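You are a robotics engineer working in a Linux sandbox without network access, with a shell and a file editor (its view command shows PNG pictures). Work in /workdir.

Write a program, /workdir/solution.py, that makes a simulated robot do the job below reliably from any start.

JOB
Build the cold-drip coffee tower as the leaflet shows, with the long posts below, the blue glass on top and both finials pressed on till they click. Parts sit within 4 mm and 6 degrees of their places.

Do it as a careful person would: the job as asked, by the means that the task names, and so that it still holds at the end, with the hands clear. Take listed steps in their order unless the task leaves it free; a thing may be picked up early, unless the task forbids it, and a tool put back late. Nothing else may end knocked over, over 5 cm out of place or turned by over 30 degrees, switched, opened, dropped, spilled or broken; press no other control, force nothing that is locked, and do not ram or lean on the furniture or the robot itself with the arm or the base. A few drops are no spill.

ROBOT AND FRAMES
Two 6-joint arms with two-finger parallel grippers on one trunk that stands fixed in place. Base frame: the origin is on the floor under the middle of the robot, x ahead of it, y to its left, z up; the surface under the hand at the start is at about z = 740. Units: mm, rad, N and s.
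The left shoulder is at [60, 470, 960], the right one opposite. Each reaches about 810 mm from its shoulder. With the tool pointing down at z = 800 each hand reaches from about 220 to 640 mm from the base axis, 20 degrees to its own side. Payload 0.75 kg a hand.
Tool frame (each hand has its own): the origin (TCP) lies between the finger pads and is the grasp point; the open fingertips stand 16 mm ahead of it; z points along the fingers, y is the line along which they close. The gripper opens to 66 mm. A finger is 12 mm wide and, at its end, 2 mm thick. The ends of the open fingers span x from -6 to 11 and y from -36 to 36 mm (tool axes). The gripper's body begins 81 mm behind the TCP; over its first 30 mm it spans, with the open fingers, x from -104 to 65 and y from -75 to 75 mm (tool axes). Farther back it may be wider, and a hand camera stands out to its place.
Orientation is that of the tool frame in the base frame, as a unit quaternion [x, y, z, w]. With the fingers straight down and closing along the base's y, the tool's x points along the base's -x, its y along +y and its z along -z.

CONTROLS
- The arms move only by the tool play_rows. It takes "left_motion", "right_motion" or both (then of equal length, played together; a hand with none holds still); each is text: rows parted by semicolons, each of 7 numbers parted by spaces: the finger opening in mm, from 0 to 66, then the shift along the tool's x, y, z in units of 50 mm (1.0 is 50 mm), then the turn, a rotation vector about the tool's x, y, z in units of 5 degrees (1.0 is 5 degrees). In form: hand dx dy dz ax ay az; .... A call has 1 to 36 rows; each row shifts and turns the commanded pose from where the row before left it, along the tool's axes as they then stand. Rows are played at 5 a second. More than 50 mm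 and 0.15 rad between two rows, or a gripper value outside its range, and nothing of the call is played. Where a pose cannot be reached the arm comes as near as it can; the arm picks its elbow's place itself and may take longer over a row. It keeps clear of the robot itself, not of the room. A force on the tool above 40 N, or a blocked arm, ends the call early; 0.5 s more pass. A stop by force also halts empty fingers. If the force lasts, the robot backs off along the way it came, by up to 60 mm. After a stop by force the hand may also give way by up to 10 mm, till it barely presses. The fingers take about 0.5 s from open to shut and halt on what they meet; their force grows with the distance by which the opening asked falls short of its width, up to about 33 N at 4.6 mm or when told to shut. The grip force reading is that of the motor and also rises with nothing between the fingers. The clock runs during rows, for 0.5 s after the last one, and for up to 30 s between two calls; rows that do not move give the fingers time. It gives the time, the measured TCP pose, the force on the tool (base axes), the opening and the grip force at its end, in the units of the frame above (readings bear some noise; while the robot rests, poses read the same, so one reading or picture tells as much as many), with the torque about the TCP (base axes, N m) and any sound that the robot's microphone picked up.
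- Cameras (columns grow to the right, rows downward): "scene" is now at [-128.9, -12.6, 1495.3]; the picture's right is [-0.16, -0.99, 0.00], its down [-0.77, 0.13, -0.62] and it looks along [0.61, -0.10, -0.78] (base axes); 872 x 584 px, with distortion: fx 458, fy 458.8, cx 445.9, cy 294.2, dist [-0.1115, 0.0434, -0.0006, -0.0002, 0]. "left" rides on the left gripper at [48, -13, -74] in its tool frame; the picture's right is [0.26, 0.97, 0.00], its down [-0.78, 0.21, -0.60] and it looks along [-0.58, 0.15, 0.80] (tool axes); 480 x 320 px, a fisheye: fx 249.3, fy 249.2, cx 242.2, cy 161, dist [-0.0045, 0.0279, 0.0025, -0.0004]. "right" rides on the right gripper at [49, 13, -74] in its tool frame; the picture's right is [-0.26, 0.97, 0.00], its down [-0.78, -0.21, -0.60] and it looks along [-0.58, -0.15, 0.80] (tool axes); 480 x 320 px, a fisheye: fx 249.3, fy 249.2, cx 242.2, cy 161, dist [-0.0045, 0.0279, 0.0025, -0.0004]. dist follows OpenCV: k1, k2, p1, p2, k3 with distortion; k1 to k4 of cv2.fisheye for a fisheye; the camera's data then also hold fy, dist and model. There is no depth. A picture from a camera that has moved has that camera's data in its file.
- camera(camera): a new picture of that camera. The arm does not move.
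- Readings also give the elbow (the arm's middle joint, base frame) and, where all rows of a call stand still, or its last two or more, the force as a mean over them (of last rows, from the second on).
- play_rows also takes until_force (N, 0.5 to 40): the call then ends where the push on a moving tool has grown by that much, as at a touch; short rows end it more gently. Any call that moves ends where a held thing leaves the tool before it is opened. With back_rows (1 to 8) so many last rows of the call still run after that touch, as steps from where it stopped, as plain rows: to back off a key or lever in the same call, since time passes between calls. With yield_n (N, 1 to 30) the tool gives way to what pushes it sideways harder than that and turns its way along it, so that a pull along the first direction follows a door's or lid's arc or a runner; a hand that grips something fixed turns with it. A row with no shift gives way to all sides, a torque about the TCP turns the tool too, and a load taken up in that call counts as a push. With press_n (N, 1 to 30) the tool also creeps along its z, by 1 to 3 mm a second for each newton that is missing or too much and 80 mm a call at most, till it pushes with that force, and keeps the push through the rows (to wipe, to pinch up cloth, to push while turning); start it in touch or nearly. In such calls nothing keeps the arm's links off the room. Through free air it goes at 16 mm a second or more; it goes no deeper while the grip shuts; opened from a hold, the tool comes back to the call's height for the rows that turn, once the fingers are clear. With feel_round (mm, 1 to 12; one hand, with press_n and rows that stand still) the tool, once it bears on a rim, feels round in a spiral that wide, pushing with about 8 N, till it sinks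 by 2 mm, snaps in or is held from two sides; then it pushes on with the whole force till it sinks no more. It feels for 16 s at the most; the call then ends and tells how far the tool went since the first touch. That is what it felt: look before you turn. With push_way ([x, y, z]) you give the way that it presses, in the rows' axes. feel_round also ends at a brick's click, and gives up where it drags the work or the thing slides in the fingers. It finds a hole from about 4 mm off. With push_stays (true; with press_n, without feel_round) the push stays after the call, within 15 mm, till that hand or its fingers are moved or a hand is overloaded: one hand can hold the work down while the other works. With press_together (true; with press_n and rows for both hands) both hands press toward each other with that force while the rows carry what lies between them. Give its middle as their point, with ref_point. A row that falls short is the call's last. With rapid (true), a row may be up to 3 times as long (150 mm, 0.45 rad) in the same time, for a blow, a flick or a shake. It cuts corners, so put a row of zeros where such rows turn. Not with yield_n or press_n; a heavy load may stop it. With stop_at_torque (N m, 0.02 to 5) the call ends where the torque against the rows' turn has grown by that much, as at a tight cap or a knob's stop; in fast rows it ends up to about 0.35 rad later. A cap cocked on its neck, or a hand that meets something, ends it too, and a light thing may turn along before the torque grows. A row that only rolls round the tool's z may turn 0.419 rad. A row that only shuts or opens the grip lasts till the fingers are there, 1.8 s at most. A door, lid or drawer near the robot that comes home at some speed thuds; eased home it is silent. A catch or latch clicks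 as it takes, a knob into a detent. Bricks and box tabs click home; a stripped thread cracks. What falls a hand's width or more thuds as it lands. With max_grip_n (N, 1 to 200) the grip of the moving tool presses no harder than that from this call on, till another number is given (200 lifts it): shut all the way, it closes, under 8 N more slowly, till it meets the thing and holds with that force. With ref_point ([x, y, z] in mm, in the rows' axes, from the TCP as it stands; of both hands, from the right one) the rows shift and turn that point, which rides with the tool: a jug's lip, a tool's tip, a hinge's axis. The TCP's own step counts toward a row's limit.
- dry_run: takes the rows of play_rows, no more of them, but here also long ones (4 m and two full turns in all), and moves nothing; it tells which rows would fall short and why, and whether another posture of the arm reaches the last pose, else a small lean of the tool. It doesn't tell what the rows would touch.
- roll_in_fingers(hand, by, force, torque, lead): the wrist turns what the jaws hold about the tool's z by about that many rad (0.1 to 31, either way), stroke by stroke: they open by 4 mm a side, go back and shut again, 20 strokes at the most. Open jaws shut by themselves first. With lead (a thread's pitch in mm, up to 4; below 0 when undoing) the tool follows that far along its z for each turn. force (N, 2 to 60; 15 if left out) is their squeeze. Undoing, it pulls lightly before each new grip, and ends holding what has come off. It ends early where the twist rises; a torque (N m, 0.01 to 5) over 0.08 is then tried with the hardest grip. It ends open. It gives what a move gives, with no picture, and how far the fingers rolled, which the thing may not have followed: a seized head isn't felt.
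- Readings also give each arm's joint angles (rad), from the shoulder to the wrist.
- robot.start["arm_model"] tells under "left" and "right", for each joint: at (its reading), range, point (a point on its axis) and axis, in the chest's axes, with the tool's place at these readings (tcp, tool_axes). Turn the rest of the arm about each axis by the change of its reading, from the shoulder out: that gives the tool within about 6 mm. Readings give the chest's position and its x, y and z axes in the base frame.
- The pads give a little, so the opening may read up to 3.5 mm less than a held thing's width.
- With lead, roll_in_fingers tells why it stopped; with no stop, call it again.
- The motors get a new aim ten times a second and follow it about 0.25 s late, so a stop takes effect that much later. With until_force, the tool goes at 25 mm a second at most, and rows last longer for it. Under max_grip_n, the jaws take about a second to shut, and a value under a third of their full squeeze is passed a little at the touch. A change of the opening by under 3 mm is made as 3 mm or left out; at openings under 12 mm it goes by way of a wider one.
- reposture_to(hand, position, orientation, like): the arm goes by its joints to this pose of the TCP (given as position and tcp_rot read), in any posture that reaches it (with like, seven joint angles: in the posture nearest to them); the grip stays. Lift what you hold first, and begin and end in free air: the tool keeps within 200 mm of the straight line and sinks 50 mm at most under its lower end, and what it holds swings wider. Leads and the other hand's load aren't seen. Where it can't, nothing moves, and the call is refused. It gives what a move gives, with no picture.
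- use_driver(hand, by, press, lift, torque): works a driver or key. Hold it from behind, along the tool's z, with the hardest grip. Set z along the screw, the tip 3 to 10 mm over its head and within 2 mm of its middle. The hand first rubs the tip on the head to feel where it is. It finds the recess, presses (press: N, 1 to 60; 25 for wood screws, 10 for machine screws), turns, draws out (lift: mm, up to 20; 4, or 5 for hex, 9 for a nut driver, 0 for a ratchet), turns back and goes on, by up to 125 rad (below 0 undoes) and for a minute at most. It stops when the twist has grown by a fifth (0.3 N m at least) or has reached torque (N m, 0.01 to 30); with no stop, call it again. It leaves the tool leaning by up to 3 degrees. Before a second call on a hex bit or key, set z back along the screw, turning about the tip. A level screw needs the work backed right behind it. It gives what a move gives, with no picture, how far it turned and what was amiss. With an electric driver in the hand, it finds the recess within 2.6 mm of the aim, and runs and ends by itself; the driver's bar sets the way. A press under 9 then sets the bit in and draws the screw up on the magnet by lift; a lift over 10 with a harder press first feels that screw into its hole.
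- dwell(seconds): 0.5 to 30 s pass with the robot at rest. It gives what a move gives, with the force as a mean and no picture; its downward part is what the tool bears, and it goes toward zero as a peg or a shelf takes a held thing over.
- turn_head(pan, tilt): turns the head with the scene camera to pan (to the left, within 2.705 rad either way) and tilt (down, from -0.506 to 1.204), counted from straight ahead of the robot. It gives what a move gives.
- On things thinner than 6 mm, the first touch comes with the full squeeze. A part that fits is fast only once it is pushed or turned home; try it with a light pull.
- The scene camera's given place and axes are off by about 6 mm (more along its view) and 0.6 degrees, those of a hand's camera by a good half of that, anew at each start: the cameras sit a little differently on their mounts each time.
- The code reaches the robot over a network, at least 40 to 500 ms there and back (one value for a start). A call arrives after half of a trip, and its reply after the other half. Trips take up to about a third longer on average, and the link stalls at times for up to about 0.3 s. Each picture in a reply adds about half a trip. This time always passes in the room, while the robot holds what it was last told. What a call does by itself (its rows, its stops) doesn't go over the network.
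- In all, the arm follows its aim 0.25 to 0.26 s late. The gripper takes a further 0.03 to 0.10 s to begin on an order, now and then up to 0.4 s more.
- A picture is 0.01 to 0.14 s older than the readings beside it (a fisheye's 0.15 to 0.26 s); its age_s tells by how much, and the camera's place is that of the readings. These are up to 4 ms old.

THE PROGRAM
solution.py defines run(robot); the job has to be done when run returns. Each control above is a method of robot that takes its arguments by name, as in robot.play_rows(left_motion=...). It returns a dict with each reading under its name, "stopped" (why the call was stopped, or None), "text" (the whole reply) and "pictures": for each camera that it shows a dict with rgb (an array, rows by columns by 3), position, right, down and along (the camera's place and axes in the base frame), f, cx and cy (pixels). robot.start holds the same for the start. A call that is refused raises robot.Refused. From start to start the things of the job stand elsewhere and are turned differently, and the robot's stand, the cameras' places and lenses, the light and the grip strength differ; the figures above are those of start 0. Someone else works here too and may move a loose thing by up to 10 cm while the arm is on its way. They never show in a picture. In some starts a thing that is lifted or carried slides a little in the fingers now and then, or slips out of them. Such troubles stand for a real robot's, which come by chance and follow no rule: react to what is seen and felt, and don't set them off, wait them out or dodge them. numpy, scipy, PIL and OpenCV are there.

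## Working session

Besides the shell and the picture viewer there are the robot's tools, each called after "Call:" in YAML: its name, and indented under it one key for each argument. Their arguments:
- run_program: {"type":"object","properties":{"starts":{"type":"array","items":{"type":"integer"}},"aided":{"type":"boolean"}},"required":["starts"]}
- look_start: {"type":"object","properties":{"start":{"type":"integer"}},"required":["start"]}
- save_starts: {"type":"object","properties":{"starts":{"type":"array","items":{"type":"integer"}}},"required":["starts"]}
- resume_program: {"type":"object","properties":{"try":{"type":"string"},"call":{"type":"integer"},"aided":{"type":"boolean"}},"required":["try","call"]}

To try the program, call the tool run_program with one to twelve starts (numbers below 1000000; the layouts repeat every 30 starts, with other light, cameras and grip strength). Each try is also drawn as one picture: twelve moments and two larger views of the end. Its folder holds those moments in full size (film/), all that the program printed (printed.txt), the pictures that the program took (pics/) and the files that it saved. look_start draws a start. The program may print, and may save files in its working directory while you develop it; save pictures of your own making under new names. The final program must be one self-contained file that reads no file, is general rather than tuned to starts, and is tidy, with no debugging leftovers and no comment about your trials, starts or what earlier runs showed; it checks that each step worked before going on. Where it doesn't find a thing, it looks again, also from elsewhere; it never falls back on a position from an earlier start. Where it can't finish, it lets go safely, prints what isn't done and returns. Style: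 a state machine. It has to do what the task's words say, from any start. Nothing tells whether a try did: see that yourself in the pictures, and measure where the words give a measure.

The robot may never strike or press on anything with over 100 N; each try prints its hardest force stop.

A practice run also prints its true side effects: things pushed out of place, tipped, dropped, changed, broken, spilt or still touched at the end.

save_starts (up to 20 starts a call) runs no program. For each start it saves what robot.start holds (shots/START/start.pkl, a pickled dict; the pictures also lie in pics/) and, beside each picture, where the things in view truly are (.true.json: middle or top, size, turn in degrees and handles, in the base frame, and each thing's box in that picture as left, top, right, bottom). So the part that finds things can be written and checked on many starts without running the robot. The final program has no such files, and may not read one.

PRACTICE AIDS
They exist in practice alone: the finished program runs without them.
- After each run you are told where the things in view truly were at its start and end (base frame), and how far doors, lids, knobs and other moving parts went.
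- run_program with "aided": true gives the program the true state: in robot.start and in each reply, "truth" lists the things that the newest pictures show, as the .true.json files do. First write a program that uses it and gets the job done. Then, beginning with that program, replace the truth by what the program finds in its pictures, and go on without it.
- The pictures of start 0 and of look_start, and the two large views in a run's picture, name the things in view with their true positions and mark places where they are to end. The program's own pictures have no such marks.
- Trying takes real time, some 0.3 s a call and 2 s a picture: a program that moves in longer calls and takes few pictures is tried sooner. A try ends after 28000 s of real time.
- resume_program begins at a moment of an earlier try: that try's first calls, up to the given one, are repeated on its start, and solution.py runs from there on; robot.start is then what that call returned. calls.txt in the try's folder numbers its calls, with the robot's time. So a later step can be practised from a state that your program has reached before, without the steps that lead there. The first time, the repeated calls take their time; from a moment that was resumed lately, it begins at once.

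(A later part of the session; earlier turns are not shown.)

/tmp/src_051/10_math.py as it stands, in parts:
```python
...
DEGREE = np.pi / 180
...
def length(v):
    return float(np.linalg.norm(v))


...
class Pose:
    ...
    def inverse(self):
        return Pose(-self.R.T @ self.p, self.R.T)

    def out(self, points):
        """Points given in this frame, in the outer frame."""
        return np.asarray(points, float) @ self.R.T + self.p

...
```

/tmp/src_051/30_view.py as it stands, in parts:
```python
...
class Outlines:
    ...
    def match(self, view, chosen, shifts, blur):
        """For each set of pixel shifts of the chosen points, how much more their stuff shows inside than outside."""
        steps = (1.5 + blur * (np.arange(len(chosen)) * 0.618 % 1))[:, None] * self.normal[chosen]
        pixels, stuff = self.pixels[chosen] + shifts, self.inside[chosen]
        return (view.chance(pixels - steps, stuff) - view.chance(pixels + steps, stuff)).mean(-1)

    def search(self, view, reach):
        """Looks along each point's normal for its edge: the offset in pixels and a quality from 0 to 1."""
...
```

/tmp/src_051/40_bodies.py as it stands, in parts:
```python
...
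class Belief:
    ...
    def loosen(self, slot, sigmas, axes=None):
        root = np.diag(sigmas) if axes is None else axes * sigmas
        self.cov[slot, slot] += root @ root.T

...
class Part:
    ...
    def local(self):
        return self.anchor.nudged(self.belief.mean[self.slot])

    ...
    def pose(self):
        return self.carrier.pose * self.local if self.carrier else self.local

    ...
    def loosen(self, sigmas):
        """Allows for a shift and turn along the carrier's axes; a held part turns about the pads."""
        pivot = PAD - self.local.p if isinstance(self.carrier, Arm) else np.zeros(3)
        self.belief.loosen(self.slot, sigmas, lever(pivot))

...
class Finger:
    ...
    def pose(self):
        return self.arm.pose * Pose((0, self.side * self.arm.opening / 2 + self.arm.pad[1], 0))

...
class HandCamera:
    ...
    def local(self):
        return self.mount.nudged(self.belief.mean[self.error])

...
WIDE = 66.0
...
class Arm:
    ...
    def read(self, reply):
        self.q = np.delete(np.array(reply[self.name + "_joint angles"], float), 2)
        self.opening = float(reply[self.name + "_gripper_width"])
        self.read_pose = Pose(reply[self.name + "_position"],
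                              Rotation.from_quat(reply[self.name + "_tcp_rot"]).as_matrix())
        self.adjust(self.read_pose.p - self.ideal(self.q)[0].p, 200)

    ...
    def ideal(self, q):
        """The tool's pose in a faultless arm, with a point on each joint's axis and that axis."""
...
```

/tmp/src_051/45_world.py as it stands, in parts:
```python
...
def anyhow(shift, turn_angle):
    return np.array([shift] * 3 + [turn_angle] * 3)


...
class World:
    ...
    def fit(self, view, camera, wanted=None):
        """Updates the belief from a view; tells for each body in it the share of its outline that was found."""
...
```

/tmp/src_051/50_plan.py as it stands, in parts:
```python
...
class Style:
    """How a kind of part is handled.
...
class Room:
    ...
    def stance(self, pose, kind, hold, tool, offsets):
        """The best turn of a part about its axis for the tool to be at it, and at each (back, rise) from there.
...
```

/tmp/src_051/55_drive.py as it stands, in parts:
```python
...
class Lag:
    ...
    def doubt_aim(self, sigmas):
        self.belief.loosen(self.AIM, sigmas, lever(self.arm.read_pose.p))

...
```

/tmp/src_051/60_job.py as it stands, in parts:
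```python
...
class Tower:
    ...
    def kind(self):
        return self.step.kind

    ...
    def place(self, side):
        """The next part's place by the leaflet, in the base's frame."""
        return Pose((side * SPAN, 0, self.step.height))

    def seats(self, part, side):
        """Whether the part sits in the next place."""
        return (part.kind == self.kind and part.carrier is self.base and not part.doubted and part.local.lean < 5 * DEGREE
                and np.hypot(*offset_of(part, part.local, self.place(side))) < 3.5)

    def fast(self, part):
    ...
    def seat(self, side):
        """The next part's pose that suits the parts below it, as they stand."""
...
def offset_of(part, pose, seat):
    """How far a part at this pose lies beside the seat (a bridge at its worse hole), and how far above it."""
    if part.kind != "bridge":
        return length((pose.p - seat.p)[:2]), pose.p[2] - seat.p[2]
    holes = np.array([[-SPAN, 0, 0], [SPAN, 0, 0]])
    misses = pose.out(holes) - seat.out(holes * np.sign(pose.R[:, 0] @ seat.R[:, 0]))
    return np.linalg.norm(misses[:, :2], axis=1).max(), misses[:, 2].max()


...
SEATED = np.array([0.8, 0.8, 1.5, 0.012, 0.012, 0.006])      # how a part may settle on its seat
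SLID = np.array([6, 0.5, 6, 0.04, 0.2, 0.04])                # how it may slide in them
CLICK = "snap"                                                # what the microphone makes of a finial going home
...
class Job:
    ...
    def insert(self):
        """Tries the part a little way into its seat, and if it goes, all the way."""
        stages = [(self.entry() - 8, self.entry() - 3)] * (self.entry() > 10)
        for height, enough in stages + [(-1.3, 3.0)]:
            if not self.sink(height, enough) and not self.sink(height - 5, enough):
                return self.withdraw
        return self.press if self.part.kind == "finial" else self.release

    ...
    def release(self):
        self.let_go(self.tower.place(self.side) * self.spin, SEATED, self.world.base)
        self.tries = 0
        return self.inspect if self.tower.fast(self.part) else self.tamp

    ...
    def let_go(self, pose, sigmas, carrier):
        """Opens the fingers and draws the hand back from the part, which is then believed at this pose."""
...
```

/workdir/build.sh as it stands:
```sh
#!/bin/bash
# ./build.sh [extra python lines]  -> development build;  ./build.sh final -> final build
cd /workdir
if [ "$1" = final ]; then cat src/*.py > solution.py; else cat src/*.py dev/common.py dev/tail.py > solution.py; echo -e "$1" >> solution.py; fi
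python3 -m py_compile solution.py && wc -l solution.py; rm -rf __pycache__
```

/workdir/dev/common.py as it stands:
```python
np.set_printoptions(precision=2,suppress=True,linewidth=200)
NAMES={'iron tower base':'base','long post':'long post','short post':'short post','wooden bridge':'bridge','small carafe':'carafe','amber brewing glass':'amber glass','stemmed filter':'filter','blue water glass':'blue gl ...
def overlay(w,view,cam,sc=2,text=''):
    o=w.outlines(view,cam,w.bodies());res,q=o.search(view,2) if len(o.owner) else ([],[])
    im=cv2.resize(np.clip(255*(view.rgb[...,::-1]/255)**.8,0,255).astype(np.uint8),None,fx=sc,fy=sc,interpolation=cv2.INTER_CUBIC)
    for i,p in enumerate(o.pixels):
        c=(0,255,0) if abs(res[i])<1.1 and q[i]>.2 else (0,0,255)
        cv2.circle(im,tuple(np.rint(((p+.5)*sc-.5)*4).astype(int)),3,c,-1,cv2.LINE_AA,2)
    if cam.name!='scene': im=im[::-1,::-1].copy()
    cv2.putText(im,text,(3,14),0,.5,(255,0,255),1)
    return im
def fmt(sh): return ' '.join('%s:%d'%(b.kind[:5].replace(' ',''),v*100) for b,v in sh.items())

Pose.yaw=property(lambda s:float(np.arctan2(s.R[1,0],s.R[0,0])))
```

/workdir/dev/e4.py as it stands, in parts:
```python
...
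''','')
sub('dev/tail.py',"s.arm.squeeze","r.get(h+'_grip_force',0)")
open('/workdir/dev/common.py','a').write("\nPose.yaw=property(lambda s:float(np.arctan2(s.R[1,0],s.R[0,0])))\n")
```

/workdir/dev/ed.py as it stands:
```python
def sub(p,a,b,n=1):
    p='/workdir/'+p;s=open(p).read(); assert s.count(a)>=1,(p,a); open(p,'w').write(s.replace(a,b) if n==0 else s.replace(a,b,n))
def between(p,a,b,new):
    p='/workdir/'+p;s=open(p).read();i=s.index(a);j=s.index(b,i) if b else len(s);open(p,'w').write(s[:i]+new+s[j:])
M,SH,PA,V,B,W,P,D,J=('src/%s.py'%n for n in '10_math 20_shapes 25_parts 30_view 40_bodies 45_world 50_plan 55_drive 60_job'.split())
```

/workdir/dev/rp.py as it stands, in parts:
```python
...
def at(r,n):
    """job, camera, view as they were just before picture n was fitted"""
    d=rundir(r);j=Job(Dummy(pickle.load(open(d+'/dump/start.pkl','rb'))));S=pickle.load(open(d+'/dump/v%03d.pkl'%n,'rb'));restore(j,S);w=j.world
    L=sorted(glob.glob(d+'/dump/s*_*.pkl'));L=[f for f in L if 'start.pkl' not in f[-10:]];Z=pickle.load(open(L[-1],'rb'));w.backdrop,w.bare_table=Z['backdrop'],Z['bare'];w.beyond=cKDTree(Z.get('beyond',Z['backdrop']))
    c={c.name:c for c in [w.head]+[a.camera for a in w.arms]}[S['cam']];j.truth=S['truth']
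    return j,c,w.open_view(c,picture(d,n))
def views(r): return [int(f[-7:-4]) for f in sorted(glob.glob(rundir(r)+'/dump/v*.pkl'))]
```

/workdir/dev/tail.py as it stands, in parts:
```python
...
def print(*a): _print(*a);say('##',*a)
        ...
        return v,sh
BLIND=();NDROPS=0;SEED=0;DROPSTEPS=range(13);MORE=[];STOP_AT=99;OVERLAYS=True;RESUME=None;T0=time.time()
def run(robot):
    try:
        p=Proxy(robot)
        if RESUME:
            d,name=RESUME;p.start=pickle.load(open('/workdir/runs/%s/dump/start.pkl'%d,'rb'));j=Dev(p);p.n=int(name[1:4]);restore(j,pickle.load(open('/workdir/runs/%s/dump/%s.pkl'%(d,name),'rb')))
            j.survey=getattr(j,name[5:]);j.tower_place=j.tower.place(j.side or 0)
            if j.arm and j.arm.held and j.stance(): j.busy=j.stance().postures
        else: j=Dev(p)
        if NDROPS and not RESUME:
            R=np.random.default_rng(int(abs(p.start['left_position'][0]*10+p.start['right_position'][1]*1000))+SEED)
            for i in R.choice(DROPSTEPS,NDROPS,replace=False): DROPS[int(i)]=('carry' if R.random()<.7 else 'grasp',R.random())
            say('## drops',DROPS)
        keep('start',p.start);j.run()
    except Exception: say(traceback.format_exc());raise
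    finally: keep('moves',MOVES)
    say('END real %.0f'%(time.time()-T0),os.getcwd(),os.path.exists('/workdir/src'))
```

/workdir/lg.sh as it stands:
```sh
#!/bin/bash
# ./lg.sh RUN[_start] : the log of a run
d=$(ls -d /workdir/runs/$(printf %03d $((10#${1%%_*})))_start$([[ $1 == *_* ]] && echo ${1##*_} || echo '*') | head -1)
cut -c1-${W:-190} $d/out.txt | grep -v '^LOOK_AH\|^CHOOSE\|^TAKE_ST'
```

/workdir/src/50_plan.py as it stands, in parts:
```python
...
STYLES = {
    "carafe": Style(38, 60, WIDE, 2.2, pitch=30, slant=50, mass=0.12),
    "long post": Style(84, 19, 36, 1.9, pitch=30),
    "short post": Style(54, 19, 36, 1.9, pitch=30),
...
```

```bash
cd /workdir && ls runs/051_start82 runs/051_start82/film; ls runs/051_start82/pics | head -60 | tr '\n' ' '; echo; head -50 runs/051_start82/calls.txt | tr '\n' ';'; echo; for s in 77 78 80; do grep -n -i "reach\|stop" runs/051_start$s/calls.txt | head -3; done
```

```text
runs/051_start82:
calls.txt
film
film.png
pics
printed.txt
solution.py

runs/051_start82/film:
00_0s.png
01_40s.png
02_86s.png
03_125s.png
04_179s.png
05_239s.png
06_286s.png
07_369s.png
08_496s.png
09_607s.png
10_665s.png
11_712s.png
000_left.json 000_left.png 000_right.json 000_right.png 000_scene.json 000_scene.png 005_scene.json 005_scene.png 008_left.json 008_left.png 010_left.json 010_left.png 013_left.json 013_left.png 017_right.json 017_right.png 020_right.json 020_right.png 022_right.json 022_right.png 025_scene.json 025_scene.png 028_right.json 028_right.png 030_right.json 030_right.png 036_right.json 036_right.png 040_right.json 040_right.png 041_left.json 041_left.png 044_right.json 044_right.png 045_left.json 045_left.png 047_right.json 047_right.png 049_left.json 049_left.png 051_right.json 051_right.png 052_left.json 052_left.png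 055_right.json 055_right.png 056_left.json 056_left.png 060_right.json 060_right.png 061_scene.json 061_scene.png 064_left.json 064_left.png 066_left.json 066_left.png 072_left.json 072_left.png 076_left.json 076_left.png 
1 1.4 s turn_head;2 5.2 s play_rows;3 8.4 s play_rows;4 8.6 s camera;5 20.0 s play_rows;6 20.2 s camera;7 23.2 s play_rows;8 23.4 s camera;9 27.7 s play_rows;10 27.9 s camera;11 33.7 s play_rows;12 37.0 s play_rows;13 37.2 s camera;14 40.4 s play_rows;15 40.6 s camera;16 44.7 s play_rows;17 44.9 s camera;18 49.6 s play_rows;19 49.8 s camera;20 63.3 s play_rows;21 63.5 s camera;22 65.9 s play_rows;23 66.1 s camera;24 68.4 s play_rows;25 69.8 s play_rows;26 71.1 s play_rows;27 72.8 s play_rows;28 73.0 s camera;29 78.8 s play_rows;30 82.1 s play_rows;31 82.3 s camera;32 83.5 s camera;33 86.2 s play_rows;34 86.5 s camera;35 87.7 s camera;36 91.0 s play_rows;37 91.3 s camera;38 92.3 s camera;39 95.3 s play_rows;40 95.5 s camera;41 96.4 s camera;42 99.1 s play_rows;43 99.3 s camera;44 100.5 s camera;45 102.6 s play_rows;46 104.8 s play_rows;47 105.0 s camera;48 106.0 s camera;49 118.6 s play_rows;50 118.9 s camera;
```

View /workdir/runs/051_start82/film.png

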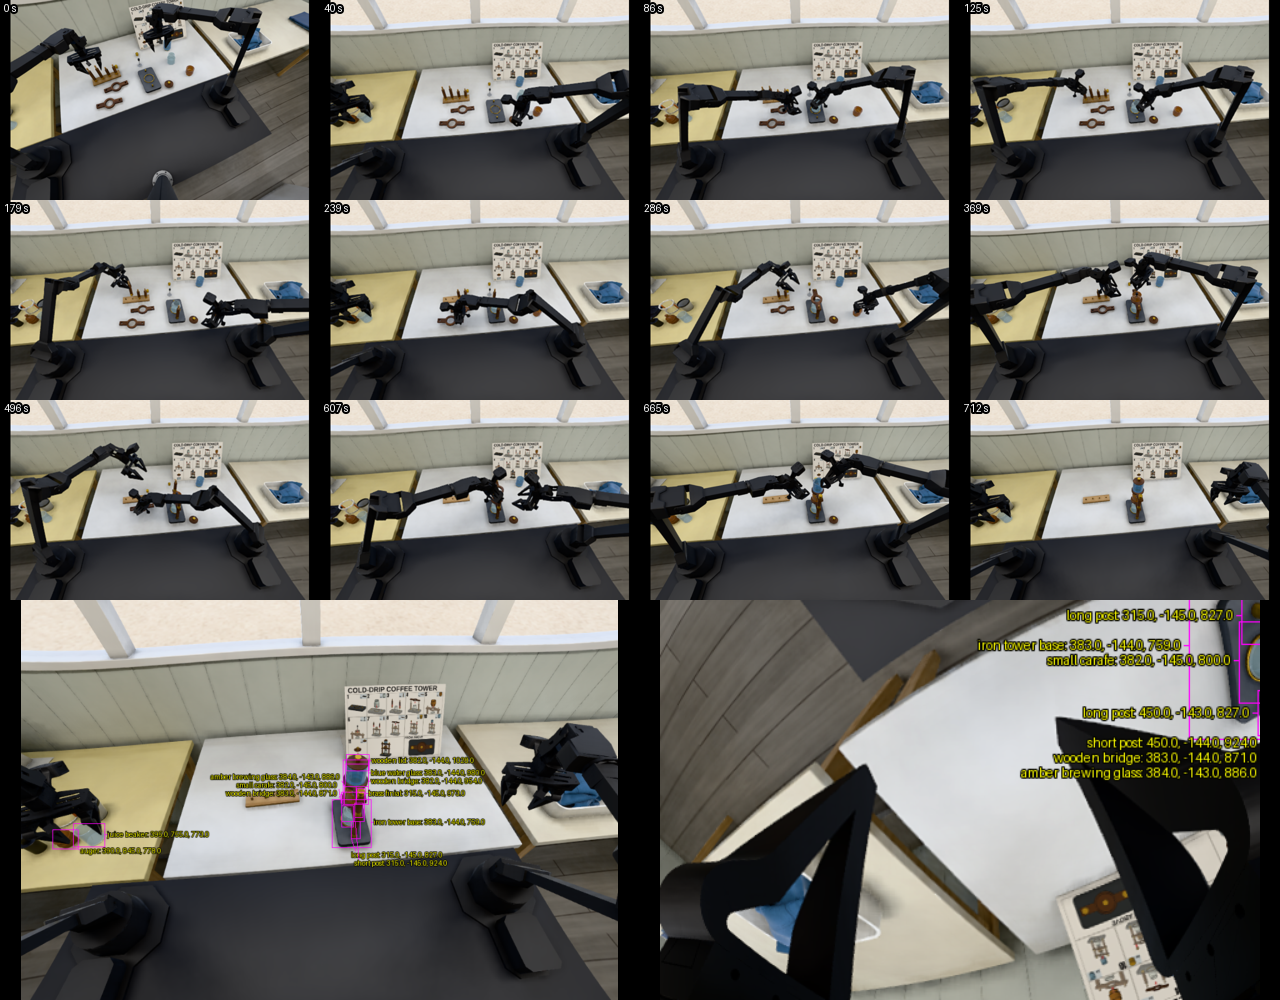

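```bash
cd /workdir && cat > dev/probe.py <<'E'
def run(robot):
    r=robot.camera(camera="scene")
    for u in r["truth"]:
        if any(k in u["name"] for k in ("carafe","base","long")): print(u["name"],u["centre"],u["tilt"])
E
cp dev/probe.py solution.py; python3 - <<'E'
import cv2,numpy as np
d='/workdir/runs/051_start82/pics/'
ims=[cv2.resize(cv2.imread(d+f+'.png')[::-1,::-1],None,fx=1.8,fy=1.8,interpolation=cv2.INTER_CUBIC) for f in ('049_left','052_left','056_left','060_right')]
cv2.imwrite('/workdir/pics/a.png',np.vstack([np.hstack(ims[:2]),np.hstack(ims[2:])]))
E
```

```text
(no output)
```

Call:
resume_program:
  try: "051_start82"
  call: 47
  aided: true

```text
start 82: the program ran to its end; ended at 106 s after 1 calls; force stops 0; side effects: none; picture: runs/052_start82/film.png
truly, at the start (base frame, mm): iron tower base middle [383.0, -144.0, 759.0], turned 1.0 degrees; long post middle [517.0, 204.0, 817.0], turned -88.0 degrees; short post middle [520.0, 104.0, 797.0], turned -88.0 degrees; wooden bridge middle [312.0, 151.0, 746.0], turned -95.0 degrees; long post middle [518.0, 154.0, 817.0], turned -88.0 degrees; short post middle [522.0, 54.0, 797.0], turned -88.0 degrees; wooden bridge middle [417.0, 81.0, 746.0], turned -86.0 degrees; small carafe middle [481.0, -353.0, 778.0], turned 119.0 degrees; amber brewing glass middle [330.0, -426.0, 769.0], turned 169.0 degrees; stemmed filter middle [540.0, -126.0, 774.0], turned -159.0 degrees; blue water glass middle [619.0, -380.0, 780.0], turned -129.0 degrees; wooden lid middle [298.0, -255.0, 755.0], turned 74.0 degrees; brass finial middle [588.0, 42.0, 752.0], turned -119.0 degrees; brass finial middle [648.0, -138.0, 752.0], turned 30.0 degrees; peg board middle [519.0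, 129.0, 752.0], turned -88.0 degrees
truly, at the end (base frame, mm): iron tower base middle [383.0, -144.0, 759.0], turned 1.0 degrees; long post middle [517.0, 204.0, 817.0], turned -88.0 degrees; short post middle [520.0, 104.0, 797.0], turned -88.0 degrees; wooden bridge middle [312.0, 151.0, 746.0], turned -95.0 degrees; long post middle [518.0, 154.0, 817.0], turned -88.0 degrees; short post middle [522.0, 54.0, 797.0], turned -88.0 degrees; wooden bridge middle [417.0, 81.0, 746.0], turned -86.0 degrees; small carafe middle [382.0, -145.0, 800.0], turned 151.0 degrees; amber brewing glass middle [330.0, -426.0, 769.0], turned 169.0 degrees; stemmed filter middle [540.0, -126.0, 774.0], turned -159.0 degrees; blue water glass middle [619.0, -380.0, 780.0], turned -129.0 degrees; wooden lid middle [298.0, -255.0, 755.0], turned 74.0 degrees; brass finial middle [588.0, 42.0, 752.0], turned -119.0 degrees; brass finial middle [648.0, -138.0, 752.0], turned 30.0 degrees; peg board middle [519.0, 129.0, 752.0], turned -88.0 degrees
iron tower base [383.0, -144.0, 759.0] 0
long post [517.0, 204.0, 817.0] 0
long post [518.0, 154.0, 817.0] 0
small carafe [382.0, -145.0, 800.0] 5
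```

View /workdir/pics/a.png

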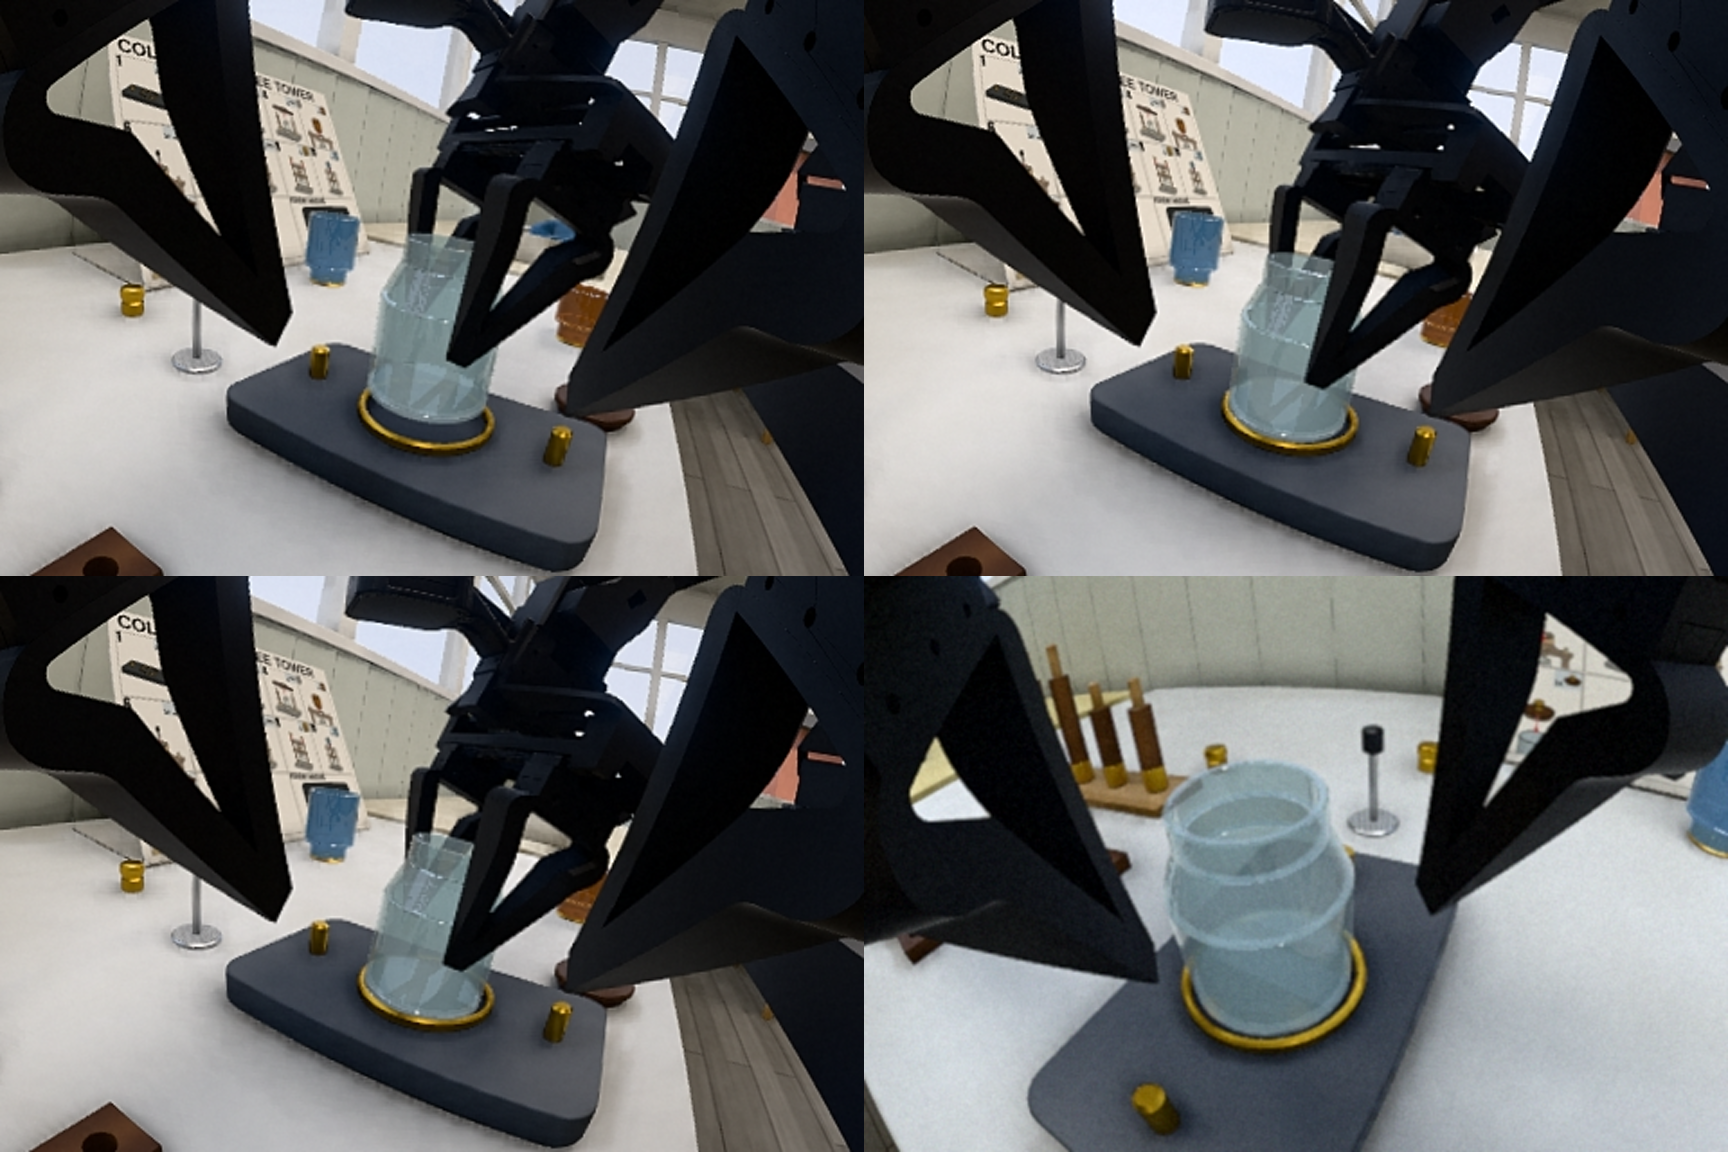

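```bash
cd /workdir && ./build.sh "STOP_AT=1" && cat > dev/t36.py <<'E'
import re,glob,sys,collections,numpy as np
# per insertion: offset before, then (beside, height, lean) after each sink
R=collections.defaultdict(list)
for d in sorted(sum((glob.glob('/workdir/runs/%s_start*/out.txt'%r) for r in sys.argv[1:]),[])):
    st=None;last=None;cur=None
    for l in open(d):
        m=re.match(r'([A-Z_]+) \[(\d+)\]',l)
        if m:
            if st=='INSERT':
                cur['s'].append(last);cur['end']=m[1];R[last[0]].append(cur)
            st=m[1]
            if st=='INSERT': cur=dict(run=d.split('/')[-2],pre=last,s=[],n=0)
            continue
        m=re.search(r'look [LR] (.{3,5}?) +(-?\d+) off \[(.*?)\] \((.*?)\).*lean (\S+)',l)
        if m: last=(m[1].strip(),float(m[4]),float(m[3].split()[2]),float(m[5]),m[3])
        if ' mv ' in l and st=='INSERT':
            if cur['n']: cur['s'].append(last)
            cur['n']+=1
for k,v in R.items():
    pre=np.array([c['pre'][1] for c in v]);fin=np.array([c['s'][-1][1:4] for c in v if c['end']!='WITHDRAW'])
    print(k,len(v),'pre-offset pct50/90/max',np.percentile(pre,[50,90,100]).round(1),'final beside/height/lean 50',np.percentile(fin,50,axis=0).round(1),'max',fin.max(0))
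    base=min(len(c['s']) for c in v if c['end']!='WITHDRAW')
    for c in v:
        if len(c['s'])>base or c['end']=='WITHDRAW': print('    ',c['run'],c['end'][:4],'pre',c['pre'][1],[s[1:4] for s in c['s']])
E
python3 dev/t36.py 041 047 049
```

```text
2448 solution.py
caraf 40 pre-offset pct50/90/max [0.9 1.6 1.8] final beside/height/lean 50 [ 0.7 -0.5  0.3] max [1.4 2.8 0.8]
     041_start18 WITH pre 1.4 [(1.7, 3.5, 0.3), (1.8, 3.2, 0.5)]
     047_start50 WITH pre 1.8 [(1.8, 3.8, 0.7), (1.9, 3.9, 0.4)]
     047_start50 WITH pre 1.7 [(1.6, 3.5, 0.6), (1.7, 3.4, 0.6)]
     047_start50 WITH pre 1.0 [(2.2, 4.3, 0.4), (2.2, 3.9, 0.5)]
long 79 pre-offset pct50/90/max [0.9 1.6 1.8] final beside/height/lean 50 [ 0.4 -0.6  0.4] max [0.9 1.9 1.7]
     041_start20 RELE pre 0.9 [(1.2, 15.1, 0.4), (0.7, 6.8, 1.4), (0.5, 0.6, 1.3)]
     041_start24 RELE pre 1.2 [(0.8, 14.7, 0.9), (0.5, 5.3, 0.1), (0.6, -0.7, 0.2)]
     041_start25 WITH pre 0.3 [(0.4, 14.8, 0.9), (0.1, 14.4, 1.7)]
     041_start26 RELE pre 1.8 [(1.0, 15.0, 0.4), (1.1, 2.1, 0.5), (0.5, -0.2, 0.4)]
     047_start33 RELE pre 1.8 [(1.5, 15.6, 0.5), (0.6, 2.1, 0.6), (0.1, -0.5, 0.3)]
     047_start38 RELE pre 0.8 [(1.4, 15.5, 0.3), (0.7, 6.3, 0.9), (0.2, 0.6, 0.5)]
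     047_start49 RELE pre 0.3 [(0.6, 14.5, 0.5), (0.8, 5.7, 1.0), (0.1, 0.6, 0.7)]
     047_start50 RELE pre 1.8 [(0.8, 14.6, 0.9), (0.5, 14.2, 1.8), (0.6, 9.5, 2.4), (0.6, -0.9, 1.6)]
     047_start51 RELE pre 0.7 [(1.7, 15.8, 0.1), (0.8, 5.4, 1.1), (0.1, -0.4, 0.3)]
     047_start51 RELE pre 0.5 [(0.5, 14.8, 1.1), (0.6, 5.4, 0.9), (0.4, 1.3, 0.6)]
     049_start62 RELE pre 1.6 [(0.8, 14.5, 1.2), (0.8, 3.0, 0.4), (0.6, -0.7, 0.5)]
     049_start63 WITH pre 1.7 [(0.3, 14.3, 0.5), (0.3, 14.3, 1.8)]
     049_start63 RELE pre 1.2 [(0.7, 14.8, 0.7), (0.5, 13.6, 1.8), (0.6, -0.4, 1.6)]
     049_start63 RELE pre 1.7 [(1.4, 14.9, 2.0), (0.5, 11.6, 2.4), (0.5, 0.7, 1.7)]
     049_start65 RELE pre 0.2 [(0.4, 15.0, 1.6), (0.4, 4.9, 1.1), (0.3, -0.4, 0.3)]
     049_start65 RELE pre 0.7 [(0.5, 14.8, 1.7), (0.4, 5.2, 0.8), (0.3, -0.3, 1.1)]
     049_start66 WITH pre 1.5 [(3.6, 17.1, 0.2), (3.8, 17.0, 1.9)]
     049_start69 RELE pre 0.8 [(0.6, 14.3, 0.3), (0.6, 2.7, 0.3), (0.3, -1.0, 0.3)]
     049_start73 WITH pre 1.5 [(1.9, 17.0, 0.7), (2.2, 17.0, 0.7)]
     049_start73 WITH pre 0.6 [(1.4, 17.5, 0.2), (2.3, 17.2, 1.1)]
     049_start73 WITH pre 1.7 [(2.1, 17.3, 0.4), (2.4, 17.6, 0.3)]
     049_start73 WITH pre 1.0 [(1.9, 17.4, 1.0), (2.3, 16.9, 0.6)]
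bridg 83 pre-offset pct50/90/max [0.9 1.4 1.7] final beside/height/lean 50 [ 0.9 -0.4  0.2] max [3.8 0.8 1.6]
     041_start26 RELE pre 1.0 [(1.6, 20.8, 7.4), (0.9, 17.0, 0.4), (0.6, -0.2, 0.1)]
     049_start70 RELE pre 1.7 [(0.8, 19.4, 2.1), (1.9, 12.0, 4.6), (1.6, -0.0, 0.4)]
amber 33 pre-offset pct50/90/max [0.9 1.6 2. ] final beside/height/lean 50 [0.7 0.  0.3] max [1.7 0.5 0.7]
filte 33 pre-offset pct50/90/max [0.8 1.4 2. ] final beside/height/lean 50 [1.1 0.1 0.5] max [3.1 0.9 1.8]
short 66 pre-offset pct50/90/max [0.9 1.5 1.8] final beside/height/lean 50 [ 0.6 -1.2  0.6] max [1.7 0.7 2.3]
finia 74 pre-offset pct50/90/max [0.8 1.3 1.6] final beside/height/lean 50 [0.5 0.8 0.6] max [1.6 1.8 1.4]
     041_start21 WITH pre 0.5 [(1.1, 10.4, 0.7), (2.5, 10.2, 1.1)]
     041_start21 WITH pre 1.0 [(2.6, 10.4, 1.1), (3.3, 10.3, 2.0)]
     041_start21 WITH pre 0.5 [(3.2, 10.7, 0.7), (4.0, 10.2, 0.7)]
     041_start21 WITH pre 0.5 [(1.5, 10.5, 0.4), (2.7, 10.7, 1.0)]
     041_start21 WITH pre 1.0 [(1.9, 10.8, 0.7), (2.2, 10.6, 1.2)]
     041_start21 WITH pre 1.2 [(0.9, 10.7, 0.5), (1.4, 10.9, 2.7)]
     041_start21 WITH pre 0.9 [(1.1, 10.6, 0.7), (1.4, 10.7, 3.1)]
     041_start21 WITH pre 0.7 [(1.1, 10.8, 2.9), (1.9, 10.3, 1.1)]
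blue 33 pre-offset pct50/90/max [0.8 1.6 1.9] final beside/height/lean 50 [0.9 0.  0.5] max [2.  1.7 1.6]
lid 33 pre-offset pct50/90/max [0.7 1.4 1.5] final beside/height/lean 50 [0.5 0.3 0.3] max [1.5 1.2 1.2]
```

Call:
run_program:
  starts: [82]
  aided: true

```text
start 82: the program ran to its end; ended at 86 s after 40 calls; force stops 0; side effects: none; picture: runs/053_start82/film.png
truly, at the start (base frame, mm): iron tower base middle [383.0, -144.0, 759.0], turned 1.0 degrees; long post middle [517.0, 204.0, 817.0], turned -88.0 degrees; short post middle [520.0, 104.0, 797.0], turned -88.0 degrees; wooden bridge middle [312.0, 151.0, 746.0], turned -95.0 degrees; long post middle [518.0, 154.0, 817.0], turned -88.0 degrees; short post middle [522.0, 54.0, 797.0], turned -88.0 degrees; wooden bridge middle [417.0, 81.0, 746.0], turned -86.0 degrees; small carafe middle [481.0, -353.0, 778.0], turned 119.0 degrees; amber brewing glass middle [330.0, -426.0, 769.0], turned 169.0 degrees; stemmed filter middle [540.0, -126.0, 774.0], turned -159.0 degrees; blue water glass middle [619.0, -380.0, 780.0], turned -129.0 degrees; wooden lid middle [298.0, -255.0, 755.0], turned 74.0 degrees; brass finial middle [588.0, 42.0, 752.0], turned -119.0 degrees; brass finial middle [648.0, -138.0, 752.0], turned 30.0 degrees; peg board middle [519.0, 129.0, 752.0], turned -88.0 degrees
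truly, at the end (base frame, mm): iron tower base middle [383.0, -144.0, 759.0], turned 1.0 degrees; long post middle [517.0, 204.0, 817.0], turned -88.0 degrees; short post middle [520.0, 104.0, 797.0], turned -88.0 degrees; wooden bridge middle [312.0, 151.0, 746.0], turned -95.0 degrees; long post middle [518.0, 154.0, 817.0], turned -88.0 degrees; short post middle [522.0, 54.0, 797.0], turned -88.0 degrees; wooden bridge middle [417.0, 81.0, 746.0], turned -86.0 degrees; small carafe middle [383.0, -144.0, 798.0], turned 150.0 degrees; amber brewing glass middle [330.0, -426.0, 769.0], turned 169.0 degrees; stemmed filter middle [540.0, -126.0, 774.0], turned -159.0 degrees; blue water glass middle [619.0, -380.0, 780.0], turned -129.0 degrees; wooden lid middle [298.0, -255.0, 755.0], turned 74.0 degrees; brass finial middle [588.0, 42.0, 752.0], turned -119.0 degrees; brass finial middle [648.0, -138.0, 752.0], turned 30.0 degrees; peg board middle [519.0, 129.0, 752.0], turned -88.0 degrees
```

```bash
cd /workdir && python3 - <<'E'
import sys;sys.path.insert(0,'dev')
from ed import *
sub('dev/tail.py',"            if j.arm and j.arm.held and j.stance()","""            if FRESH:
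                for a,v in j.servos.items():
                    off=a.read_pose if 0 else a.ideal(a.q)[0];a.read(robot.start);v.aim=a.read_pose*off.inverse()*v.aim;v.lag.doubt_aim(anyhow(3,0.01));j.world.read(robot.start,a)
            if j.arm and j.arm.held and j.stance()""")
sub('dev/tail.py',"BLIND=();","FRESH=False;BLIND=();")
E
ls runs/053_start82/dump | grep '^s0'; W=170 ./lg.sh 53_82 | sed 's/ sig \[[^]]*\]//; s/| mean.*//; s/ dq.*//' | tail -22
```

```text
s000_survey.pkl
s018_take_stock.pkl
s019_approach.pkl
s019_choose.pkl
s019_look_ahead.pkl
s024_grasp.pkl
s027_carry.pkl
s029_align.pkl
s034_insert.pkl
s037_release.pkl
s039_inspect.pkl
GRASP [0] call 24 t 60 real 84 
   26 64s mv R to [ 498. -348.  809.] err [ 1.5 -0.7  2. ]
   27 look R caraf 97 | err [15.7  4.   0.5] tilt 1 
CARRY [0] call 27 t 64 real 90 
   28 69s mv L to [363. -23. 850.] err [-2.1 -0.5  0.7]
   29 72s mv R to [ 398. -140.  833.] err [-0.7  3.6  0. ]
ALIGN [0] call 29 t 72 real 104 
   30 look R caraf 99 off [-0.1  4.1 28.6] (4.1) lean 0.1 inhand [-0.2  0.1 -0.9] | err [14.7  3.7  0.1] tilt 0 
   31 look L caraf 98 off [-0.   4.2 28.6] (4.2) lean 0.1 inhand [-0.4  0.  -0.7] | err [14.7  3.7  0.1] tilt 0 
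   32 76s mv R to [ 398. -140.  818.] err [ 1.7 -1.5  1.1]
   33 look R caraf 97 off [ 1.7 -1.3 14.9] (2.2) lean 0.2 inhand [-0.3  0.1 -0.8] | err [14.6  4.3 -0.6] tilt 0 
   34 look L caraf 98 off [ 1.7 -1.3 14.9] (2.2) lean 0.3 inhand [-0.4  0.1 -0.7] | err [14.6  4.3  0.4] tilt 0 
INSERT [0] call 34 t 76 real 118 
   35 80s mv R to [ 398. -140.  803.] err [0.5 0.3 1.1]
   36 look R caraf 97 off [ 0.8  0.3 -0.3] (0.9) lean 0.1 inhand [-0.2  0.  -0.7] | err [14.4  3.8  0.2] tilt 0 
   37 look L caraf 97 off [ 0.8  0.3 -0.1] (0.9) lean 0.2 inhand [-0.2  0.1 -0.9] | err [15.3  3.8  0.4] tilt 1 
RELEASE [0] call 37 t 80 real 127 
   39 86s mv R to [ 367. -169.  839.] err [ 0.3 -1.   1.2]
INSPECT [0] call 39 t 86 real 133 
   40 look R caraf 95 | err [14.4  3.5 -0.2] tilt 1 
   seated carafe [-0.   0.2 -0.7] lean 0.2
END real 134 /workdir/runs/053_start82 True
```

```bash
cd /workdir && ./build.sh "RESUME=('053_start82','s039_inspect');STOP_AT=1;FRESH=True
_i=Job.inspect
def inspect(s):
    for a in s.world.arms: s.snap(a.camera)
    return _i(s)
Job.inspect=inspect"
```

```text
2456 solution.py
```

Call:
resume_program:
  try: "051_start82"
  call: 46
  aided: true

```text
start 82: the program ran to its end; ended at 106 s after 3 calls; force stops 0; side effects: none; picture: runs/054_start82/film.png
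truly, at the start (base frame, mm): iron tower base middle [383.0, -144.0, 759.0], turned 1.0 degrees; long post middle [517.0, 204.0, 817.0], turned -88.0 degrees; short post middle [520.0, 104.0, 797.0], turned -88.0 degrees; wooden bridge middle [312.0, 151.0, 746.0], turned -95.0 degrees; long post middle [518.0, 154.0, 817.0], turned -88.0 degrees; short post middle [522.0, 54.0, 797.0], turned -88.0 degrees; wooden bridge middle [417.0, 81.0, 746.0], turned -86.0 degrees; small carafe middle [481.0, -353.0, 778.0], turned 119.0 degrees; amber brewing glass middle [330.0, -426.0, 769.0], turned 169.0 degrees; stemmed filter middle [540.0, -126.0, 774.0], turned -159.0 degrees; blue water glass middle [619.0, -380.0, 780.0], turned -129.0 degrees; wooden lid middle [298.0, -255.0, 755.0], turned 74.0 degrees; brass finial middle [588.0, 42.0, 752.0], turned -119.0 degrees; brass finial middle [648.0, -138.0, 752.0], turned 30.0 degrees; peg board middle [519.0, 129.0, 752.0], turned -88.0 degrees
truly, at the end (base frame, mm): iron tower base middle [383.0, -144.0, 759.0], turned 1.0 degrees; long post middle [517.0, 204.0, 817.0], turned -88.0 degrees; short post middle [520.0, 104.0, 797.0], turned -88.0 degrees; wooden bridge middle [312.0, 151.0, 746.0], turned -95.0 degrees; long post middle [518.0, 154.0, 817.0], turned -88.0 degrees; short post middle [522.0, 54.0, 797.0], turned -88.0 degrees; wooden bridge middle [417.0, 81.0, 746.0], turned -86.0 degrees; small carafe middle [382.0, -145.0, 800.0], turned 151.0 degrees; amber brewing glass middle [330.0, -426.0, 769.0], turned 169.0 degrees; stemmed filter middle [540.0, -126.0, 774.0], turned -159.0 degrees; blue water glass middle [619.0, -380.0, 780.0], turned -129.0 degrees; wooden lid middle [298.0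, -255.0, 755.0], turned 74.0 degrees; brass finial middle [588.0, 42.0, 752.0], turned -119.0 degrees; brass finial middle [648.0, -138.0, 752.0], turned 30.0 degrees; peg board middle [519.0, 129.0, 752.0], turned -88.0 degrees
```

```bash
cd /workdir && export OMP_NUM_THREADS=1; W=170 ./lg.sh 54_82 | tail; cat > dev/t37.py <<'E'
from rp import *
# lean measured at the seat check under different priors
def trial(r,n,sig):
    j,c,v=at(r,n);w=j.world;p=j.part;p.loosen(sig);sh=w.fit(v,c);pl=j.tower.place(j.side or 0)
    return p.kind[:5],'%d'%(100*sh.get(p,0)),round(np.degrees(p.local.lean),1),np.round(offset_of(p,p.local,pl),1).tolist()
if __name__=='__main__':
  for n in (40,41):
    for s in (0,0.02,0.04,0.07): print(n,s,trial('54_82',n,np.array([s*15,s*15,0,s,s,0])))
E
cd dev; python3 t37.py
```

```text
INSPECT [0] call 39 t 0 real 125 
   42 look R caraf 94 | err [15.8  4.4 -1.2] tilt 5 | mean 95 of 13 
   seated carafe [-0.3 -0.1  0.3] lean 0.4
END real 130 /workdir/runs/054_start82 True
40 0 ('caraf', '86', np.float64(1.2), [0.1, 1.2])
40 0.02 ('caraf', '94', np.float64(2.8), [0.5, 1.3])
40 0.04 ('caraf', '98', np.float64(3.3), [0.8, 1.3])
40 0.07 ('caraf', '95', np.float64(3.6), [1.1, 1.2])
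41 0 ('caraf', '92', np.float64(0.3), [0.3, 0.5])
41 0.02 ('caraf', '95', np.float64(1.1), [0.3, 0.4])
41 0.04 ('caraf', '98', np.float64(1.9), [0.4, 0.6])
41 0.07 ('caraf', '97', np.float64(2.6), [0.7, 0.6])
```

```bash
cd /workdir/dev && export OMP_NUM_THREADS=1; cat > t38.py <<'E'
from t37 import *
import re,collections
R=collections.defaultdict(list)
for d in sorted(sum((glob.glob('/workdir/runs/%s_start*'%r) for r in sys.argv[1:]),[])):
    r='%d_%s'%(int(d.split('/')[-1][:3]),d.split('start')[-1])
    for m in re.finditer(r'^INSPECT \[\d+\] call (\d+)',open(d+'/out.txt').read(),re.M):
        n=int(m[1])+1
        if n in views(r):
            t=trial(r,n,np.array([.7,.7,0,.05,.05,0]));R[t[0]].append((t[2],int(t[1]),*t[3],r,n))
for k,v in R.items():
    a=np.array([x[:4] for x in v]);print(k,len(v),'lean 50/90/max',np.percentile(a[:,0],[50,90,100]).round(1),'share min',a[:,1].min(),'beside max',a[:,2].max(),'z',a[:,3].min(),a[:,3].max(),sorted(v)[-1][4:])
E
(python3 t38.py 047 > /tmp/a47.txt &  python3 t38.py 049 > /tmp/a49.txt; wait); cat /tmp/a47.txt /tmp/a49.txt
```

```text
caraf 12 lean 50/90/max [0.4 0.7 1. ] share min 94.0 beside max 0.6 z -0.9 -0.0 ('47_51', 44)
long  24 lean 50/90/max [0.6 1.3 1.6] share min 91.0 beside max 0.7 z -1.5 0.9 ('47_51', 100)
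bridg 24 lean 50/90/max [0.4 0.5 0.6] share min 89.0 beside max 1.6 z -0.9 0.8 ('47_38', 312)
amber 12 lean 50/90/max [0.4 0.9 1.4] share min 86.0 beside max 1.1 z -0.8 0.5 ('47_35', 142)
filte 12 lean 50/90/max [0.9 1.4 1.9] share min 82.0 beside max 0.5 z -0.5 0.3 ('47_59', 170)
short 24 lean 50/90/max [1.4 2.1 2.6] share min 84.0 beside max 1.0 z -1.7 0.2 ('47_59', 222)
finia 24 lean 50/90/max [1.6 2.3 2.9] share min 82.0 beside max 0.7 z -1.2 0.2 ('47_48', 327)
blue  12 lean 50/90/max [0.9 1.7 3.1] share min 74.0 beside max 1.0 z -0.8 0.6 ('47_52', 346)
lid 12 lean 50/90/max [0.5 0.9 0.9] share min 89.0 beside max 1.4 z -0.6 0.3 ('47_38', 445)
caraf 12 lean 50/90/max [0.3 1.2 3.5] share min 70.0 beside max 0.5 z -0.6 0.1 ('49_62', 40)
long  24 lean 50/90/max [0.8 1.2 1.4] share min 88.0 beside max 0.9 z -1.5 1.0 ('49_63', 129)
bridg 24 lean 50/90/max [0.4 0.5 1.6] share min 91.0 beside max 1.6 z -1.2 1.2 ('49_64', 120)
amber 12 lean 50/90/max [0.6 0.8 1.2] share min 87.0 beside max 1.3 z -0.8 0.4 ('49_70', 180)
filte 12 lean 50/90/max [1.  1.5 1.8] share min 76.0 beside max 1.0 z -0.6 0.3 ('49_73', 248)
short 24 lean 50/90/max [1.3 2.4 2.5] share min 85.0 beside max 0.9 z -1.8 0.4 ('49_67', 226)
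finia 24 lean 50/90/max [1.2 2.1 2.7] share min 76.0 beside max 0.8 z -1.5 0.7 ('49_69', 369)
blue  12 lean 50/90/max [0.8 1.7 2. ] share min 78.0 beside max 1.2 z -0.6 0.7 ('49_69', 394)
lid 12 lean 50/90/max [0.6 1.  1.1] share min 83.0 beside max 1.7 z -0.5 0.2 ('49_64', 402)
```

```bash
cd /workdir && python3 - <<'E'
import sys;sys.path.insert(0,'dev')
from ed import *
sub(J,'''        return (part.kind == self.kind and part.carrier is self.base and not part.doubted and part.local.lean < 5 * DEGREE
''','''        return (part.kind == self.kind and part.carrier is self.base and not part.doubted
                and part.local.lean < (2.2 if part.kind == "carafe" else 5) * DEGREE
''')
sub(J,'''    """How far a part at this pose lies beside the seat (a bridge at its worse hole), and how far above it."""
    if part.kind != "bridge":
        return length((pose.p - seat.p)[:2]), pose.p[2] - seat.p[2]
''','''    """How far a part at this pose lies beside the seat and above it, at its worse hole or its rim's highest point."""
    if part.kind != "bridge":
        return length((pose.p - seat.p)[:2]), pose.p[2] - seat.p[2] + part.shape.high[0] * (seat.inverse() * pose).lean
''')
sub(J,'''SLID = np''','''COCKED = np.array([1.2, 1.2, 1.5, 0.05, 0.05, 0.006])        # how the carafe may hang on its ring
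SLID = np''')
sub(J,"# how it may slide in them","# how a part may slide in the fingers")
sub(J,'''        self.let_go(self.tower.place(self.side) * self.spin, SEATED, self.world.base)
''','''        self.let_go(self.tower.place(self.side) * self.spin, COCKED if self.part.kind == "carafe" else SEATED,
                    self.world.base)
''')
sub(P,'"carafe": Style(38, 60, WIDE, 2.2,','"carafe": Style(38, 60, WIDE, 1.3,')
sub(P,'Style(84, 19, 36, 1.9','Style(84, 19, 36, 1.6')
E
grep -n "^IN_HAND" -A8 src/60_job.py; ./build.sh "RESUME=('053_start82','s039_inspect');STOP_AT=1;FRESH=True
_i=Job.inspect
def inspect(s):
    if s.robot.n==39: s.part.loosen(COCKED)
    return _i(s)
Job.inspect=inspect"
```

```text
96:IN_HAND = np.array([1.5, 0.4, 1.5, 0.015, 0.05, 0.015])      # how a part may settle in the fingers
97-SEATED = np.array([0.8, 0.8, 1.5, 0.012, 0.012, 0.006])      # how a part may settle on its seat
98-COCKED = np.array([1.2, 1.2, 1.5, 0.05, 0.05, 0.006])        # how the carafe may hang on its ring
99-SLID = np.array([6, 0.5, 6, 0.04, 0.2, 0.04])                # how a part may slide in the fingers
100-CLICK = "snap"                                                # what the microphone makes of a finial going home
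101-STRADDLE = 8.5                                                # the opening at which both fingers bear on a finial's top
102-SETBACKS = 14                                                 # troubles and stops with one part before giving up
103-
104-Visit = namedtuple("Visit", "part spot sight")
2459 solution.py
```

Call:
resume_program:
  try: "051_start82"
  call: 46
  aided: true

```text
start 82: the program ran to its end; ended at 147 s after 27 calls; force stops 0; side effects: none; picture: runs/055_start82/film.png
truly, at the start (base frame, mm): iron tower base middle [383.0, -144.0, 759.0], turned 1.0 degrees; long post middle [517.0, 204.0, 817.0], turned -88.0 degrees; short post middle [520.0, 104.0, 797.0], turned -88.0 degrees; wooden bridge middle [312.0, 151.0, 746.0], turned -95.0 degrees; long post middle [518.0, 154.0, 817.0], turned -88.0 degrees; short post middle [522.0, 54.0, 797.0], turned -88.0 degrees; wooden bridge middle [417.0, 81.0, 746.0], turned -86.0 degrees; small carafe middle [481.0, -353.0, 778.0], turned 119.0 degrees; amber brewing glass middle [330.0, -426.0, 769.0], turned 169.0 degrees; stemmed filter middle [540.0, -126.0, 774.0], turned -159.0 degrees; blue water glass middle [619.0, -380.0, 780.0], turned -129.0 degrees; wooden lid middle [298.0, -255.0, 755.0], turned 74.0 degrees; brass finial middle [588.0, 42.0, 752.0], turned -119.0 degrees; brass finial middle [648.0, -138.0, 752.0], turned 30.0 degrees; peg board middle [519.0, 129.0, 752.0], turned -88.0 degrees
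truly, at the end (base frame, mm): iron tower base middle [383.0, -144.0, 759.0], turned 1.0 degrees; long post middle [517.0, 204.0, 817.0], turned -88.0 degrees; short post middle [520.0, 104.0, 797.0], turned -88.0 degrees; wooden bridge middle [312.0, 151.0, 746.0], turned -95.0 degrees; long post middle [518.0, 154.0, 817.0], turned -88.0 degrees; short post middle [522.0, 54.0, 797.0], turned -88.0 degrees; wooden bridge middle [417.0, 81.0, 746.0], turned -86.0 degrees; small carafe middle [382.0, -144.0, 798.0], turned 150.0 degrees; amber brewing glass middle [330.0, -426.0, 769.0], turned 169.0 degrees; stemmed filter middle [540.0, -126.0, 774.0], turned -159.0 degrees; blue water glass middle [619.0, -380.0, 780.0], turned -129.0 degrees; wooden lid middle [298.0, -255.0, 755.0], turned 74.0 degrees; brass finial middle [588.0, 42.0, 752.0], turned -119.0 degrees; brass finial middle [648.0, -138.0, 752.0], turned 30.0 degrees; peg board middle [519.0, 129.0, 752.0], turned -88.0 degrees
trouble: the carafe is not home
```

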